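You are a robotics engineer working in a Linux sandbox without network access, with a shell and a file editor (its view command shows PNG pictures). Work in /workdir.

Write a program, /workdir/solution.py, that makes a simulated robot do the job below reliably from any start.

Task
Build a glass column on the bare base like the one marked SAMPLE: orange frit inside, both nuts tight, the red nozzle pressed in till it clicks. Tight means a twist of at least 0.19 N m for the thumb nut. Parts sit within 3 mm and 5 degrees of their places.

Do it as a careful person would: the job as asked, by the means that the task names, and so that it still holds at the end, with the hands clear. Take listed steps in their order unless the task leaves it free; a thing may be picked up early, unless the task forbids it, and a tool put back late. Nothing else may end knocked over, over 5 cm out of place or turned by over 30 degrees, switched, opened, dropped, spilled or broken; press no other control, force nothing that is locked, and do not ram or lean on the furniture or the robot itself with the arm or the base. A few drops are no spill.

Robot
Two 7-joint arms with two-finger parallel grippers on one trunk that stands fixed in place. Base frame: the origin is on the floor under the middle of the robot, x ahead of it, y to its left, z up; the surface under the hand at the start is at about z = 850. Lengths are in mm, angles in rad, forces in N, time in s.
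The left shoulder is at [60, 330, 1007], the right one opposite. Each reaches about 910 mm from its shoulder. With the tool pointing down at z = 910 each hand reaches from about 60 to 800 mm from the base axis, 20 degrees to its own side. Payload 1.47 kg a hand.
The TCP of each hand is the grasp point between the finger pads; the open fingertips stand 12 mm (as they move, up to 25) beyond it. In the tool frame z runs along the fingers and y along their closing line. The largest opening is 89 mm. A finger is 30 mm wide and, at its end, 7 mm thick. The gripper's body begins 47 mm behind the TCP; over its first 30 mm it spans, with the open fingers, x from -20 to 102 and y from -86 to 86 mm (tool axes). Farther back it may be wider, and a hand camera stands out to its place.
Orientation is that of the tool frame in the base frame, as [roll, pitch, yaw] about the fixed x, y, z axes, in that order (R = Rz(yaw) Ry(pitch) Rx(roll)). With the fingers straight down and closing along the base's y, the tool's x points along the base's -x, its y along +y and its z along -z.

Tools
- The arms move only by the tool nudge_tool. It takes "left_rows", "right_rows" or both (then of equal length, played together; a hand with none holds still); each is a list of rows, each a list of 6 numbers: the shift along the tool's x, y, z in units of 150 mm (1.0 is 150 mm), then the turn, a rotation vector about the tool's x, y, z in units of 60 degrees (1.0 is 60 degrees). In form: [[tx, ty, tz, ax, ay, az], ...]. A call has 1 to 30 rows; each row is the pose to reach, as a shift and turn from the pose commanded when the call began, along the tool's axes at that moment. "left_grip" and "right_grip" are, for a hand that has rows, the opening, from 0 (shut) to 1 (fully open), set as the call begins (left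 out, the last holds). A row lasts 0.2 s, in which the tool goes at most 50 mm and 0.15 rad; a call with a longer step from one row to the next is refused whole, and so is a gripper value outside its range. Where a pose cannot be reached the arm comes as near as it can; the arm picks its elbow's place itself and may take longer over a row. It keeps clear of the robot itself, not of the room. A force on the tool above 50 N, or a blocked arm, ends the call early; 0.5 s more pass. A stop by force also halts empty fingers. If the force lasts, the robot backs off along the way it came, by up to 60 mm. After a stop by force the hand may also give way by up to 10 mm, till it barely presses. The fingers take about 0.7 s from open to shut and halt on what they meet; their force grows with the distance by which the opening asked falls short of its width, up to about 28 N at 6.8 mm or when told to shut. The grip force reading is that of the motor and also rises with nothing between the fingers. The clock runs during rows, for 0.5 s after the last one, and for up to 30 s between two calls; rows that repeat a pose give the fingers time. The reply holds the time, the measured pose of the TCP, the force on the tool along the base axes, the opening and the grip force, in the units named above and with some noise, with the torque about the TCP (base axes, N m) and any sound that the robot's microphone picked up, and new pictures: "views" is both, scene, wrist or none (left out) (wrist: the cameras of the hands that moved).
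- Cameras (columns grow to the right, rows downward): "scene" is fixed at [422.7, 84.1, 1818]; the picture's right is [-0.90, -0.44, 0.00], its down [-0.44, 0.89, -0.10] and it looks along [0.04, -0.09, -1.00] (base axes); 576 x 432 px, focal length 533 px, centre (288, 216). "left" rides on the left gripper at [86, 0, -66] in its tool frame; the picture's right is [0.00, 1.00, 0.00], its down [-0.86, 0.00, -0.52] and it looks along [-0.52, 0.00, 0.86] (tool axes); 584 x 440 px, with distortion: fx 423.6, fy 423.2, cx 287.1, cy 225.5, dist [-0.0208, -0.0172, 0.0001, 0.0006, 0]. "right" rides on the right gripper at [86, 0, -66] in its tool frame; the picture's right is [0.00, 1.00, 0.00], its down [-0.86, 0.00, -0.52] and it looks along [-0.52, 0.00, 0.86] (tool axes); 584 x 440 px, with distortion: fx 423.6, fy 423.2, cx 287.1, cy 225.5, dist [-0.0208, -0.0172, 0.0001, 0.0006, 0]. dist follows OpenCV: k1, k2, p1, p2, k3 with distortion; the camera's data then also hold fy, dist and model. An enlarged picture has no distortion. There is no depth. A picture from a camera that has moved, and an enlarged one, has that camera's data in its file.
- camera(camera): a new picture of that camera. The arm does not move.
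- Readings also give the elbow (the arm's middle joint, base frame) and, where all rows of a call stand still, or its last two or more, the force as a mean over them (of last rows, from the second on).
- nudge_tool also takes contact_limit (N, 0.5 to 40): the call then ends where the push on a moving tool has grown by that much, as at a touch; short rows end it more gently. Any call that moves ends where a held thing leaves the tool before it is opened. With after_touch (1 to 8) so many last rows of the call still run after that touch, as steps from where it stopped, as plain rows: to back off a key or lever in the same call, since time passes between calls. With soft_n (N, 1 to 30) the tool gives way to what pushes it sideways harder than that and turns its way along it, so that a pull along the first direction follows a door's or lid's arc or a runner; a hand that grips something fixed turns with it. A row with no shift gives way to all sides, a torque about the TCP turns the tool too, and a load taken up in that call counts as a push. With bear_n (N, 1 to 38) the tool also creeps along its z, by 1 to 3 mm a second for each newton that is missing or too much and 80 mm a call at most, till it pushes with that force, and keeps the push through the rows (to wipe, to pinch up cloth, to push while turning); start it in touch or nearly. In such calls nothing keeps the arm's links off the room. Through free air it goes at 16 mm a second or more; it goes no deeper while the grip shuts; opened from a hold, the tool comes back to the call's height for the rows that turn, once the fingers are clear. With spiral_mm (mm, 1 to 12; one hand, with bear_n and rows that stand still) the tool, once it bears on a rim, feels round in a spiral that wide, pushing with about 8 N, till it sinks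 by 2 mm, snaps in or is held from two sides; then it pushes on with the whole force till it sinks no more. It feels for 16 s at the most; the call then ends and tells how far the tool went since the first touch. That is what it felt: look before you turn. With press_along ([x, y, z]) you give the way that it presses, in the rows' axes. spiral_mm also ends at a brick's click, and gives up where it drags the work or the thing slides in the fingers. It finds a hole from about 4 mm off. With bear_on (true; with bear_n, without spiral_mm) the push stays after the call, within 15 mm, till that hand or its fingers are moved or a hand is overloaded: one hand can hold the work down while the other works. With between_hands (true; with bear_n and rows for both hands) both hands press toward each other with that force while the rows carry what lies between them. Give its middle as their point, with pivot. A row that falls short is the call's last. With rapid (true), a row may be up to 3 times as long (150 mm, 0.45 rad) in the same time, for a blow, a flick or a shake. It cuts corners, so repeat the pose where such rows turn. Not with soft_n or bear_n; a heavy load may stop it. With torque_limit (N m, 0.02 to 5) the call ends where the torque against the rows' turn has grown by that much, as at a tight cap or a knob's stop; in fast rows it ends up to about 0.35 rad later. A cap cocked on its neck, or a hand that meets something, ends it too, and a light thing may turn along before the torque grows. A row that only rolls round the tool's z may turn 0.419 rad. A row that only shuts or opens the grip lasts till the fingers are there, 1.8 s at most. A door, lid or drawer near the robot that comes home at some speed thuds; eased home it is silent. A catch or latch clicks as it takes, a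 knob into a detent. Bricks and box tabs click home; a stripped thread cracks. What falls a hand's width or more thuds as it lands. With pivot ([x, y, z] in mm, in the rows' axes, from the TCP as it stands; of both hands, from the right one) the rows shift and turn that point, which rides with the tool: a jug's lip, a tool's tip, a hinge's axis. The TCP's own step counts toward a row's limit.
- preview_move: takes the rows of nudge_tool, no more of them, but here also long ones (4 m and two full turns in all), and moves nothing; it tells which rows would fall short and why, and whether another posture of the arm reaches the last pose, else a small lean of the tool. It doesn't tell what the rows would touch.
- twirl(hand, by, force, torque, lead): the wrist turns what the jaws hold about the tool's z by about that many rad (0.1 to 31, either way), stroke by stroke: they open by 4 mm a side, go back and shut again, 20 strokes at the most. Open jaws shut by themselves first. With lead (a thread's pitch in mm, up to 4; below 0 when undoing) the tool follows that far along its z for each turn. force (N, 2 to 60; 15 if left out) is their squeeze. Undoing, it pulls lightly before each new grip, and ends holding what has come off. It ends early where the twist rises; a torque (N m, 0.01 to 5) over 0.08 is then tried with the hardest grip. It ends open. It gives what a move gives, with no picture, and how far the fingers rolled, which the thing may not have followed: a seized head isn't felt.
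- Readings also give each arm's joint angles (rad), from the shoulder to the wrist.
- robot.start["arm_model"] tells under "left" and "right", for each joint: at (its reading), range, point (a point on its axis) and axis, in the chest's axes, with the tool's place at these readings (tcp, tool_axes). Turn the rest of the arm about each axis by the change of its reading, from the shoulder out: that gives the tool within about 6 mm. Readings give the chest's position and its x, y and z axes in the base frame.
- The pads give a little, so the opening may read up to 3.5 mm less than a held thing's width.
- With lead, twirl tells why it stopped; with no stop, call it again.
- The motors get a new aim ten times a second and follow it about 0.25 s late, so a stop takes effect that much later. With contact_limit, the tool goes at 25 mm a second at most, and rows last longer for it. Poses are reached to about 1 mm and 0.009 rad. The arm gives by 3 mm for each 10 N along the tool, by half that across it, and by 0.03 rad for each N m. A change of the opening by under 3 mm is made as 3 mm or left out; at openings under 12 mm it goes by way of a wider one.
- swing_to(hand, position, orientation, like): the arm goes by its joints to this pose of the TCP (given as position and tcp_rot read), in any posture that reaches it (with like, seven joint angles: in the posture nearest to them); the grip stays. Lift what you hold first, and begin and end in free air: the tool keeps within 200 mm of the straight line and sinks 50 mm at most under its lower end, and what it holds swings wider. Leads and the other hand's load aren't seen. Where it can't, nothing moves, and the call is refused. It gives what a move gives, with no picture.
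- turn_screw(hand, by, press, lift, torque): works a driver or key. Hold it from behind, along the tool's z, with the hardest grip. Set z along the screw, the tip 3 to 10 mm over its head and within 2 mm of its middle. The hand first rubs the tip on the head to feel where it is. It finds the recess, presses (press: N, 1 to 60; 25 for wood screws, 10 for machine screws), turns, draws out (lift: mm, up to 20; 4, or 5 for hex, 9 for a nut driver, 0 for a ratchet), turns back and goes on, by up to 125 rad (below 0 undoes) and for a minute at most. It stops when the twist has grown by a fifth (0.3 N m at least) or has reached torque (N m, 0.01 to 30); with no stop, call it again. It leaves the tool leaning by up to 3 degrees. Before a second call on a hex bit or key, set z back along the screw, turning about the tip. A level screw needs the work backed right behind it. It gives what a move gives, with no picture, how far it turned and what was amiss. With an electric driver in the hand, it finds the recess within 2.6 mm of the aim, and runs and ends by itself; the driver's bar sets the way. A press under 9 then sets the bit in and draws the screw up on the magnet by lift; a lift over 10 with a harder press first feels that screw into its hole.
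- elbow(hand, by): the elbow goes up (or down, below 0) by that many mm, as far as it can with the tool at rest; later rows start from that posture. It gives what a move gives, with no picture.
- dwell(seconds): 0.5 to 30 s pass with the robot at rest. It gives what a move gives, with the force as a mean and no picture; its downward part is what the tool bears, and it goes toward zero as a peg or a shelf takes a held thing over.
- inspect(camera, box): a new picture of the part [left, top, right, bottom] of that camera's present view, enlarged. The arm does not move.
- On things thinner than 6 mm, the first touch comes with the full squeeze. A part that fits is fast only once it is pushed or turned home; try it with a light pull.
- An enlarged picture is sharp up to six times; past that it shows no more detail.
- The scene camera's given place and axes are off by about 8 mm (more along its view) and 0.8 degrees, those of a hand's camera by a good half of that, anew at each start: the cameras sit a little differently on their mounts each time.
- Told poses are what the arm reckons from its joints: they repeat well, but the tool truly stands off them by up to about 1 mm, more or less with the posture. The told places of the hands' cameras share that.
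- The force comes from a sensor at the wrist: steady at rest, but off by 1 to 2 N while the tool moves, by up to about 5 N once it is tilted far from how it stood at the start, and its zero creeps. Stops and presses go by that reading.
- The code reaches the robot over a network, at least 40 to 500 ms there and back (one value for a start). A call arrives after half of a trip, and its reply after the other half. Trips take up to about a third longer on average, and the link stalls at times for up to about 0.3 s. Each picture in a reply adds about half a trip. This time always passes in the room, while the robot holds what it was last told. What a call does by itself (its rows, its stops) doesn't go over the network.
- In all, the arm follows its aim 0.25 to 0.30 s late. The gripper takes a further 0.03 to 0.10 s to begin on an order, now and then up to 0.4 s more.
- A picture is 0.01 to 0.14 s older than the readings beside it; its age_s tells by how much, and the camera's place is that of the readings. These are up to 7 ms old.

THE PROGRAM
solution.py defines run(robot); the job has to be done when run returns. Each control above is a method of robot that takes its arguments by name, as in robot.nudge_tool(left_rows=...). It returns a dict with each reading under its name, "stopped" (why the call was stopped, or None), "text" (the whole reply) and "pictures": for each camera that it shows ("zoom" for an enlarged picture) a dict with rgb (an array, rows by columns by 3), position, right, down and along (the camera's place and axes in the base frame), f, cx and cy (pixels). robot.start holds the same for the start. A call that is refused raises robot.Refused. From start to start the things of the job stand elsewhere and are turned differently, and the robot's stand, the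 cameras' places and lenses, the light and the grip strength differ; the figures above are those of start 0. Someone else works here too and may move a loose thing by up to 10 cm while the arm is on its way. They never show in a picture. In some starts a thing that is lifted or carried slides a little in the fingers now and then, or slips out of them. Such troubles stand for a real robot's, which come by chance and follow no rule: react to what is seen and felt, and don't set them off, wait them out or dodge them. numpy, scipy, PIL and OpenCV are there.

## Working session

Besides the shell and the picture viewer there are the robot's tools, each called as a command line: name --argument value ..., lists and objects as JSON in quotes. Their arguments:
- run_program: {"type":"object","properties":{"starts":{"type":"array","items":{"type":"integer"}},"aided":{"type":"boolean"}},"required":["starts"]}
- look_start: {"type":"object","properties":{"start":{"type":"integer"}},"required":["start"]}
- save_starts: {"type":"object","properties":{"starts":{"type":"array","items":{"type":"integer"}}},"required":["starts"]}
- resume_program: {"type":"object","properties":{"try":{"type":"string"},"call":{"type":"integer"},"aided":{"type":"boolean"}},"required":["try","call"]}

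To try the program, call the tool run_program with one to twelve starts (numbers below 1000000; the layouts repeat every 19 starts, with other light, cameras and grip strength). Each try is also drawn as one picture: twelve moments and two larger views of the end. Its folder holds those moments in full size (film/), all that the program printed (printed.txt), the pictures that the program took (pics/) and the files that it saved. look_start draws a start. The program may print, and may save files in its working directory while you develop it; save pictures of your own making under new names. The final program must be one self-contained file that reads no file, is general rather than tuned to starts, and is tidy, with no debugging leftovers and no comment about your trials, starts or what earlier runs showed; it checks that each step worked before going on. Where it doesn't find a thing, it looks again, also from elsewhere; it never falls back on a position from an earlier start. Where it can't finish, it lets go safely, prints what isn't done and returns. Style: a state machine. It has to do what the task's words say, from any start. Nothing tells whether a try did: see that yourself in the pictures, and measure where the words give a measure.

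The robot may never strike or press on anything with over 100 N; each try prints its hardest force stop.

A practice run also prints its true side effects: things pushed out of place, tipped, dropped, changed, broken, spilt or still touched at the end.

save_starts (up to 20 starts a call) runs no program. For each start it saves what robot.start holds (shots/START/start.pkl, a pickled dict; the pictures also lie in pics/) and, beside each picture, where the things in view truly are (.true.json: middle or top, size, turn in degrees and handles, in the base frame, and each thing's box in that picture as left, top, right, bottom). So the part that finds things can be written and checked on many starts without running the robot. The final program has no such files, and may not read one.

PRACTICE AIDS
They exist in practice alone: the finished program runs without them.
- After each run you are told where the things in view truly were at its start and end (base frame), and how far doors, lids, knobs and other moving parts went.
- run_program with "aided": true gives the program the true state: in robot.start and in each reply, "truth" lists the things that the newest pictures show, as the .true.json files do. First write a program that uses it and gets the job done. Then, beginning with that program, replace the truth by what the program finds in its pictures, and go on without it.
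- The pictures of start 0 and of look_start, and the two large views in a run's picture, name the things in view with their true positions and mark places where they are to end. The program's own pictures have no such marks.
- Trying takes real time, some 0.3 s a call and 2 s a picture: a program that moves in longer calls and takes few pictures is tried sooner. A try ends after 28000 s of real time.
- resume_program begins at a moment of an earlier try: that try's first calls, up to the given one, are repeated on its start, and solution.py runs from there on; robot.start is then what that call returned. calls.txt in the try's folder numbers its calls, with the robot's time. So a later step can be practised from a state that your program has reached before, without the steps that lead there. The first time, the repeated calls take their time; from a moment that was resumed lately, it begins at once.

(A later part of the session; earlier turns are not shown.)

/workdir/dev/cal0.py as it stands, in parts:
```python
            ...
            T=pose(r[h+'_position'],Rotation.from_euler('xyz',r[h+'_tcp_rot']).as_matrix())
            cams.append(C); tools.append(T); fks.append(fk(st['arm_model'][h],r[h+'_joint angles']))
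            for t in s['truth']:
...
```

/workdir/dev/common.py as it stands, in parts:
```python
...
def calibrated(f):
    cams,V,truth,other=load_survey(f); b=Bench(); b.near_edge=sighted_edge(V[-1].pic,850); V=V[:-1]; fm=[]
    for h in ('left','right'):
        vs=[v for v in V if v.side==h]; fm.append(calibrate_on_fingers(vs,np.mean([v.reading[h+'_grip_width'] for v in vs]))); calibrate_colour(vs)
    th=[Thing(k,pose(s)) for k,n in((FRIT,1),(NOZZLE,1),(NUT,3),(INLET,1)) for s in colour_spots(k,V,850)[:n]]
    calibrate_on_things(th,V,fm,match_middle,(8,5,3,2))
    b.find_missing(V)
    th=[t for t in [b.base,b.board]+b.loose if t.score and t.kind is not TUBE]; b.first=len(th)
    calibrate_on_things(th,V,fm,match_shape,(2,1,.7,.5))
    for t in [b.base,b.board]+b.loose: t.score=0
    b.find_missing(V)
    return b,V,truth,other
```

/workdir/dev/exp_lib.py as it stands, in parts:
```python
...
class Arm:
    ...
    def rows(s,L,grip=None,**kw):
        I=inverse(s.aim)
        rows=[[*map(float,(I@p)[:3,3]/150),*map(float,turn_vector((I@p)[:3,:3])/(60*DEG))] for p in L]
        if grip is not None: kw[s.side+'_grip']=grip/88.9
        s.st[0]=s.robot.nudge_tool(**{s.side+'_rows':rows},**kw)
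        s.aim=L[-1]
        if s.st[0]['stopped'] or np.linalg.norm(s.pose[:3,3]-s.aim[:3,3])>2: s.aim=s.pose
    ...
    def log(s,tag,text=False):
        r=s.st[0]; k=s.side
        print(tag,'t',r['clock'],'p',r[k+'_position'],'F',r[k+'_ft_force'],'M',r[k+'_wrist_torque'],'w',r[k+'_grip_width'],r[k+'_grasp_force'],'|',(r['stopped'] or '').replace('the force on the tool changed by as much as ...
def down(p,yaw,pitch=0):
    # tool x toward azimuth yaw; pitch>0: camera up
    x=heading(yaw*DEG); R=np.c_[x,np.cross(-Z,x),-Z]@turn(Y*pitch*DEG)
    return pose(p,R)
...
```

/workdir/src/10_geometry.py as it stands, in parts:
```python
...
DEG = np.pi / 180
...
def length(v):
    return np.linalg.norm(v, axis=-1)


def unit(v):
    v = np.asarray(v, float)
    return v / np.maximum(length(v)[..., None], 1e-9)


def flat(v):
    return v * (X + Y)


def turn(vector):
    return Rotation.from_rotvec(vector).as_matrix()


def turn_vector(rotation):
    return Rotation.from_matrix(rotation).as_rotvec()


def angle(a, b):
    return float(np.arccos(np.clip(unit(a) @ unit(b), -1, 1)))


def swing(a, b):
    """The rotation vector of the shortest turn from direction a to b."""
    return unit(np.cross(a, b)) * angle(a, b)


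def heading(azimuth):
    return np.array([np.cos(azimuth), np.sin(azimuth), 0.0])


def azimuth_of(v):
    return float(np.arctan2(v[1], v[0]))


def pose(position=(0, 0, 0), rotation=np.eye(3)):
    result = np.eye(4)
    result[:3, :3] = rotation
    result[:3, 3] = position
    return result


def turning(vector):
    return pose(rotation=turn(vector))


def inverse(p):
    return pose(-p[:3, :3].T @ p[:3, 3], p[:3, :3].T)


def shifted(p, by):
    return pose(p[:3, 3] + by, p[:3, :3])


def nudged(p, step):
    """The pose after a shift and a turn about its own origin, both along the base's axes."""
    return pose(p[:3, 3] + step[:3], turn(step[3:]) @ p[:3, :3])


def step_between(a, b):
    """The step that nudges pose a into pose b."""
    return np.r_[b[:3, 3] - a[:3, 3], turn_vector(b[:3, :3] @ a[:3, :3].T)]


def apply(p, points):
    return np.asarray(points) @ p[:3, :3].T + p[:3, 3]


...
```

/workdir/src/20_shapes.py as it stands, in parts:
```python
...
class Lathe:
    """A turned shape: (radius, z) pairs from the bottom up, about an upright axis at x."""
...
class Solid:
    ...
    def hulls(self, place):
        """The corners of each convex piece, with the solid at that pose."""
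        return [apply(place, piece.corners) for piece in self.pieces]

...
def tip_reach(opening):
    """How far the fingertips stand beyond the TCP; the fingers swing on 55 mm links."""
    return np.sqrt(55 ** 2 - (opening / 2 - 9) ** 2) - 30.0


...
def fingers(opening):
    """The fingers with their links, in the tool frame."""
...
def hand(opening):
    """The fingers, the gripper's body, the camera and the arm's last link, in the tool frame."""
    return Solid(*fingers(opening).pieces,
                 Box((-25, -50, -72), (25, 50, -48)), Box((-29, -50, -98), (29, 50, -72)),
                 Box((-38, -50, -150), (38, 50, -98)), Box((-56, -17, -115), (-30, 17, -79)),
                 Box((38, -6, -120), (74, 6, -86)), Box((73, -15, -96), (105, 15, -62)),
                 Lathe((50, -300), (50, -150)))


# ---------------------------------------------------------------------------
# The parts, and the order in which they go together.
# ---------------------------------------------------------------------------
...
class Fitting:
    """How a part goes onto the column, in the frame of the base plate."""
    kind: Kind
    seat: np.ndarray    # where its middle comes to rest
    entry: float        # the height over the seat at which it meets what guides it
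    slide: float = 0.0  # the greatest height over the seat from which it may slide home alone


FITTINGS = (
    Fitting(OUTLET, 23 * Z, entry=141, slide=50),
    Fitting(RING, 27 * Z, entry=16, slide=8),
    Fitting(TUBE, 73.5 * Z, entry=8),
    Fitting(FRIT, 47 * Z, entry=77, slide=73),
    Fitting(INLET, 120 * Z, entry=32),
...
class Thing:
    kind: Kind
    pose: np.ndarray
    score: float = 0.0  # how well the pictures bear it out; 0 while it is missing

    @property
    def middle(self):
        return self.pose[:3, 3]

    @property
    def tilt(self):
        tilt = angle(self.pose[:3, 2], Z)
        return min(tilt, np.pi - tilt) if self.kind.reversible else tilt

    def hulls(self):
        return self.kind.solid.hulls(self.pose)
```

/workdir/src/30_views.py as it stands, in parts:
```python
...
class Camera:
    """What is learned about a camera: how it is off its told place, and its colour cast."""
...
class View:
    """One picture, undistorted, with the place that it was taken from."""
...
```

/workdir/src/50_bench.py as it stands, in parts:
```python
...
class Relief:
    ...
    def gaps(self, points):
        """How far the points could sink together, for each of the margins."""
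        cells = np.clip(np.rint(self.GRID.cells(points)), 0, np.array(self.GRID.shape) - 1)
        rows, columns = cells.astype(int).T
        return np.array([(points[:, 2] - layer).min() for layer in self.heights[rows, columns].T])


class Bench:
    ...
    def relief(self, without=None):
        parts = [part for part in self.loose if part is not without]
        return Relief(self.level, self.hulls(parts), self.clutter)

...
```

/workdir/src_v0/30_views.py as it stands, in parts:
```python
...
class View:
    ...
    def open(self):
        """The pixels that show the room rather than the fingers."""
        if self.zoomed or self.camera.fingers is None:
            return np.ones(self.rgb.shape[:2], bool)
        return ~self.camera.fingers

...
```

```bash
cd /workdir && cat > src/60_arm.py <<'EOF'


# ---------------------------------------------------------------------------
# The arms.
# ---------------------------------------------------------------------------

FULL_OPENING = 88.9
GIVE = np.array([0.15, 0.15, 0.3])      # mm for each newton, along the tool's axes


class Setback(Exception):
    """A step did not go as it should."""


def hanging(position, azimuth):
    """The tool pointing down, with its camera on that side."""
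    return pose(position, turn(azimuth * Z) @ turn(np.pi * X))


def looking(target, distance, azimuth, elevation):
    """The tool pose from which its camera looks at the target."""
    along = heading(azimuth) * np.cos(elevation) - Z * np.sin(elevation)
    right = heading(azimuth + np.pi / 2)
    camera = pose(target - distance * along, np.c_[right, np.cross(along, right), along])
    return camera @ inverse(MOUNT)


class Reach:
    """The tool poses that an arm can take, judged by where they put its wrist."""

    WRIST_BACK, WRIST_ASIDE, FULL_STRETCH = 247, 76, 640

    def __init__(self, shoulder):
        self.shoulder = shoulder

    def span(self, position, way):
        return position - self.WRIST_BACK * way - self.shoulder

    def outward(self, position, way):
        span = self.span(position, way)
        return unit(span - (span @ way) * way)

    def wrist(self, tool):
        position, way = tool[:3, 3], tool[:3, 2]
        return position - self.WRIST_BACK * way - self.WRIST_ASIDE * self.outward(position, way)

    def stretch(self, tool):
        return length(self.wrist(tool) - self.shoulder)

    def roll(self, tool):
        x, y, _ = self.outward(tool[:3, 3], tool[:3, 2]) @ tool[:3, :3]
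        return np.arctan2(-y, x)

    def strain(self, tool):
        """How awkward a pose is; infinite if it is out of reach."""
        stretch, roll, lean = self.stretch(tool), abs(self.roll(tool)), angle(tool[:3, 2], -Z)
        bend = angle(tool[:3, 2], self.span(tool[:3, 3], tool[:3, 2]))
        if (250 < stretch <= self.FULL_STRETCH and roll + 0.55 * lean < 2.75
                and 45 * DEG < bend < 160 * DEG and lean < 100 * DEG):
            return max(stretch - 560, 0) / 40 + (roll / 2) ** 4 + 1.5 * lean
        return np.inf

    def eased(self, tool):
        """The pose, leaning away from the shoulder as far as it must to be in reach."""
        for _ in range(45):
            if self.stretch(tool) <= self.FULL_STRETCH:
                break
            axis = unit(np.cross(tool[:3, 2], tool[:3, 3] - self.shoulder))
            tool = nudged(tool, np.r_[0, 0, 0, DEG * axis])
        return tool

    def line(self, start, end, step):
        """Poses along a straight way, rolling round the side that the wrist allows."""
        rolls, lean = (self.roll(start), self.roll(end)), swing(start[:3, 2], end[:3, 2])
        shift = end[:3, 3] - start[:3, 3]
        for count in range(int(length(shift) / step) + 1, 200):
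            poses = [start]
            for share in np.arange(1, count + 1) / count:
                position, way = start[:3, 3] + share * shift, turn(share * lean) @ start[:3, 2]
                x = turn(np.interp(share, (0, 1), rolls) * way) @ self.outward(position, way)
                poses.append(pose(position, np.c_[x, np.cross(way, x), way]))
            if all(length(step_between(a, b)[3:]) < 0.14 for a, b in zip(poses, poses[1:])):
                return poses[1:]
        raise Setback("the wrist cannot follow that way")


class Link:
    """The robot, with its latest readings and the sounds that it has heard."""

    def __init__(self, robot):
        self.robot, self.reply, self.heard = robot, robot.start, ""

    def call(self, control, **arguments):
        try:
            self.reply = getattr(self.robot, control)(**arguments)
        except self.robot.Refused as refusal:
            raise Setback(f"the robot refused a call: {refusal}") from refusal
        self.heard += str(self.reply.get("heard", ""))


class Arm:
    def __init__(self, link, side, bench):
        self.link, self.side, self.bench = link, side, bench
        shoulder = link.reply["arm_model"][side]["point"][0]
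        self.reach = Reach(np.add(link.reply["chest position"], shoulder))
        self.sign = np.sign(shoulder[1])
        self.camera = Camera()
        self.offset = np.zeros(3)   # from the told TCP to where the camera's told place puts it
        self.load = None            # the thing in the fingers, with its pose in the tool frame

    def read(self, name):
        return np.array(self.link.reply[f"{self.side}_{name}"], float)

    @property
    def pose(self):
        rotation = Rotation.from_euler("xyz", self.read("tcp_rot")).as_matrix()
        return pose(self.read("position") + self.offset, rotation)

    @property
    def opening(self):
        return float(self.read("grip_width"))

    @property
    def force(self):
        return self.read("ft_force")

    def bulk(self, tool, opening, load=None):
        """Points on the outside of the hand, its load and the wrist."""
        points = [apply(tool, hand(round(opening)).skin), self.reach.wrist(tool) + WRIST.corners]
        if load:
            points.append(apply(tool @ load.pose, load.kind.solid.skin))
        return np.vstack(points)

    def raised(self, tool, opening, load):
        """The pose straight above at which the hand and its load are clear of everything."""
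        return shifted(tool, self.bench.skyline.lift(self.bulk(tool, opening, load)) * Z)

    def nudge(self, steps, **options):
        """Play poses given in the present tool frame. Tells whether a limit asked for ended it."""
        rows = [np.r_[step[:3, 3] / 150, turn_vector(step[:3, :3]) / (60 * DEG)].tolist()
                for step in steps]
        self.link.call("nudge_tool", **{f"{self.side}_rows": rows}, **options)
        if any("out of reach" in name for name in self.link.reply):
            raise Setback(f"the {self.side} hand fell short of a pose")
        return bool(self.link.reply["stopped"])

    def follow(self, corners, step, **options):
        """Go from pose to pose in straight lines. Tells whether the hand was stopped."""
        poses = [self.pose]
        for corner in corners:
            poses += self.reach.line(poses[-1], corner, step)
        return any(self.nudge(inverse(self.pose) @ poses[first:first + 30], **options)
                   for first in range(1, len(poses), 30))

    def move(self, *corners, step=40, **options):
        if self.follow(corners, step, **options):
            raise Setback(f"the {self.side} hand was {self.link.reply['stopped']}")

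    def creep(self, target):
        """Move slowly where room is tight; nothing should be touched."""
        self.move(target, step=10, contact_limit=5)

    def feel(self, target, force=3.0):
        """Move toward a pose in short steps. Tells whether something was touched."""
        step = max(length(target[:3, 3] - self.pose[:3, 3]) / 29, 1.5)
        return self.follow([target], step, contact_limit=force)

    def shift(self, by):
        self.nudge([pose(by @ self.pose[:3, :3])] * 2)

    def settle(self, target):
        """Aim again till the hand stands well over the pose; the joints stick a little."""
        for _ in range(4):
            miss = step_between(self.pose, target)
            if length(miss[:2]) < 0.35 and abs(miss[2]) < 1.5 and length(miss[3:]) < 0.008:
                break
            self.creep(target)

    def rise(self):
        """Go straight up into free air."""
        above = self.raised(self.pose, self.opening, self.load)
        if above[2, 3] > self.pose[2, 3] + 3:
            self.move(self.reach.eased(above), step=12)

    def travel(self, target):
        """Go over everything on the bench to a pose, or to free air above it."""
        poses = [self.pose] + self.reach.line(self.pose, target, 35)
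        lifts = [self.raised(tool, self.opening, self.load)[2, 3] - tool[2, 3] for tool in poses]
        corners = [shifted(tool, lift * Z)
                   for tool, lift in zip(poses, ndimage.maximum_filter1d(lifts, 3))]
        self.move(*map(self.reach.eased, corners + [shifted(target, lifts[-1] * Z)]), step=48)

    def park(self):
        place = hanging(self.reach.shoulder + [140, 150 * self.sign, 145], -80 * DEG * self.sign)
        if length(flat(place[:3, 3] - self.pose[:3, 3])) > 20:
            self.travel(place)

    def grip(self, opening):
        self.nudge([np.eye(4)], **{f"{self.side}_grip": float(np.clip(opening / FULL_OPENING, 0, 1))})

    def bear(self, force, **options):
        """Push straight down."""
        self.nudge([np.eye(4)] * 4, bear_n=force, press_along=(-self.pose[2, :3]).tolist(), **options)

    def relax(self, idle_force):
        """Give way to what pushes on the hand, so that it doesn't jump when the fingers open."""
        axes = self.pose[:3, :3]
        push = (self.force - idle_force) @ axes
        if length(push) > 2:
            self.shift(axes @ (GIVE * push))

    def look(self):
        self.nudge([np.eye(4)], views="wrist")
        view = View(self.link.reply["pictures"][self.side], self.camera)
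        tool = view.told @ inverse(MOUNT)
        self.offset = tool[:3, 3] - self.read("position")
        view.covers = fingers(round(self.opening)).hulls(tool)
        if self.load:
            view.covers += self.load.kind.solid.hulls(tool @ self.load.pose)
        return view
EOF
cat > src/70_plan.py <<'EOF'


# ---------------------------------------------------------------------------
# Choosing a hand, a grip and a place to take a part to.
# ---------------------------------------------------------------------------

HOVER = 35.0        # the hand takes its last look at a part from this far over the grasp


@dataclasses.dataclass
class Transfer:
    arm: Arm
    load: Thing             # the part as it sits in the tool frame
    source: np.ndarray      # the part's pose where it is taken
    goal: np.ndarray        # the part's pose where it is to rest
    direct: bool            # onto the column, rather than to a better place on the bench


def grips(kind):
    """Ways to hold the kind: a cost, and its pose in the tool frame."""
    tip = tip_reach(kind.width)
    for pitch in np.array([0, 20, -20, 40, -40, 60, 75, 90]) * DEG:
        rotation = turn(-pitch * Y) @ turn(np.pi * X)
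        up = rotation[:, 2]
        low_corner = np.array([-15 * np.sign(pitch), 0, tip])
        pinch = np.array([-10 * np.sign(pitch), 0, tip - 5])
        for rank, level in enumerate(kind.tip_levels):
            middle = pinch + ((low_corner - pinch) @ up - level) * up
            yield 2 * rank + abs(pitch) + (pitch < 0), pose(middle, rotation)


def variants(kind, place):
    """The poses that leave a thing of that kind looking the same."""
    if not kind.round:
        return [place, place @ turning(np.pi * Z)]
    place = place @ turning(azimuth_of(place[2, :3]) * Z) if abs(place[2, 2]) < 0.99 else place
    return [place @ turning(flip * Y) @ turning(spin * DEG * Z)
            for flip in (0, np.pi)[:1 + kind.reversible] for spin in range(0, 360, 15)]


def way_out(tool):
    """The steepest way along which open fingers slide off a part."""
    return unit(Z - tool[2, 1] * tool[:3, 1])


class Planner:
    """Weighs transfers of one part against the bench as it is now."""

    def __init__(self, bench, part, fitting):
        self.bench, self.part, self.fitting = bench, part, fitting
        self.kind = part.kind
        self.relief = bench.relief(without=part)

    def crowding(self, points):
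        """What it costs to come near other things; infinite where a known one is in the way."""
        known, *widened = self.relief.gaps(points)
        depths = np.maximum(0.5 - np.array(widened), 0)
        return np.inf if known < 0.5 else ((depths > 0) + depths / 20) @ [6, 1.5, 0.4]

    def roomy_opening(self, arm, tool):
        """The widest opening round the part that leaves the fingers room."""
        def gap(extra):
            return self.relief.gaps(arm.bulk(tool, self.kind.width + extra))[0]

        enough = min(gap(0) - 0.3, 1)
        return self.kind.width + next((extra for extra in (14, 10, 7) if gap(extra + 4) > enough), 4)

    def pick_cost(self, arm, load, source):
        tool = source @ inverse(load.pose)
        hover = shifted(tool, HOVER * way_out(tool))
        cost = arm.reach.strain(tool) + 3 * abs(tool[2, 1])
        if cost + arm.reach.strain(hover) == np.inf:
            return np.inf
        opening = self.kind.width + 5
        return cost + self.crowding(np.vstack([arm.bulk(tool, opening), arm.bulk(hover, opening)]))

    def put_cost(self, arm, load, goal, direct):
        tool = goal @ inverse(load.pose)
        if arm.reach.strain(tool) == np.inf:
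            return np.inf
        if direct:
            top = arm.raised(tool, self.kind.width, load)
            low = shifted(tool, (self.fitting.slide if arm.load else self.fitting.release) * Z)
            points = arm.bulk(low, self.kind.width)
        else:
            top = shifted(tool, HOVER * Z)
            points = arm.bulk(shifted(tool, Z), self.kind.width + 5, load)
        return arm.reach.strain(top) + self.crowding(points)

    def resting_places(self, tilt):
        """Poses on free parts of the bench that both hands reach."""
        rotation = turn(tilt * Y)
        height = -apply(pose(rotation=rotation), self.kind.solid.corners)[:, 2].min()
        return [pose(spot + height * Z, turn(yaw * DEG * Z) @ rotation)
                for spot in self.bench.free_spots(self.relief) for yaw in range(0, 360, 30)]

    def best(self, holds, goals, direct):
        best, least = None, np.inf
        for cost, arm, load, source in holds:
            for goal in goals if cost < least else ():
                total = cost + self.put_cost(arm, load, goal, direct)
                if total < least:
                    best, least = Transfer(arm, load, source, goal, direct), total
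        return best

    def holds(self, arms):
        """The cheapest way to take the part for each hand and grip, or the way it is held."""
        if any(arm.load for arm in arms):
            return [(0, arm, arm.load, None) for arm in arms if arm.load]
        holds, sources = [], variants(self.kind, self.part.pose)
        for arm, (cost, held) in itertools.product(arms, grips(self.kind)):
            load = Thing(self.kind, held)
            costs = [self.pick_cost(arm, load, source) for source in sources]
            holds.append((cost + min(costs), arm, load, sources[np.argmin(costs)]))
        return sorted(holds, key=lambda hold: hold[0])

    def to_column(self, holds):
        return self.best(holds, variants(self.kind, self.bench.seat(self.fitting)), True)

    def to_bench(self, holds):
        """Stand the part upright if that can be done, else lay it on its side."""
        lying = self.resting_places(np.pi / 2) + self.resting_places(-np.pi / 2)
        return self.best(holds, self.resting_places(0), False) or self.best(holds, lying, False)
EOF
python3 - <<'EOF'
import re
p='/workdir/src/20_shapes.py'; s=open(p).read()
s=s.replace('''                 Lathe((50, -300), (50, -150)))
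''','''                 Lathe((50, -300), (50, -150)))


WRIST = Lathe((15, -65), (45, -50), (65, -15), (65, 15))
''')
s=s.replace('''    entry: float        # the height over the seat at which it meets what guides it
    slide: float = 0.0  # the greatest height over the seat from which it may slide home alone
''','''    entry: float        # the height over the seat at which it meets what guides it
    release: float = 0  # the height over the seat at which it should be let go
    slide: float = 2    # the greatest height over the seat from which it gets home alone
''')
s=s.replace("entry=141, slide=50","entry=141, release=38, slide=50").replace("entry=77, slide=73","entry=77, release=72, slide=74").replace("entry=16, slide=8","entry=16, release=0.5, slide=8")
open(p,'w').write(s)
EOF
cat runs/015_start3/pics/047_right.json; python3 - <<'EOF'
import pickle,numpy as np,glob
from PIL import Image
S=pickle.load(open('/workdir/runs/008_start0/survey.pkl','rb'))
print({k:v for k,v in S[0].items() if k not in('rgb','truth','reading')})
fs=sorted(glob.glob('/workdir/runs/008_start0/pics/*.png')); print([f[-14:] for f in fs])
print([f[-14:] for f in fs if np.array_equal(np.array(Image.open(f).convert('RGB')),S[0]['rgb'])])
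EOF
```

```text
{"position": [506.4, -127.5, 1186.8], "right": [-0.808, -0.5891, 0.0012], "down": [-0.5821, 0.7981, -0.1557], "along": [0.0907, -0.1265, -0.9878], "f": 423.6, "cx": 287.1, "cy": 225.5, "fy": 423.2, "dist": [-0.0208, -0.0172, 0.0001, 0.0006, 0], "model": "radial", "age_s": 0.027}{'position': array([ 288.7,  -79.3, 1213.2]), 'right': array([ 0.0078,  1.    , -0.0066]), 'down': array([ 0.8491, -0.0031,  0.5282]), 'along': array([ 0.5281, -0.0097, -0.8492]), 'f': 423.6, 'cx': 287.1, 'cy': 225.5, 'fy': 423.2, 'dist': array([-0.0208, -0.0172,  0.0001,  0.0006,  0.    ]), 'model': 'radial', 'age_s': 0.031, 'side': 'right', 'taken': ''}
['s/000_left.png', '/000_right.png', '/000_scene.png', '/004_scene.png', '/006_right.png', '/009_right.png', '/011_right.png', '/014_right.png', '/016_right.png', '/018_right.png', '/021_right.png', 's/025_left.png', 's/028_left.png', 's/030_left.png', 's/033_left.png', 's/035_left.png', 's/037_left.png', 's/040_left.png']
['/006_right.png']
```

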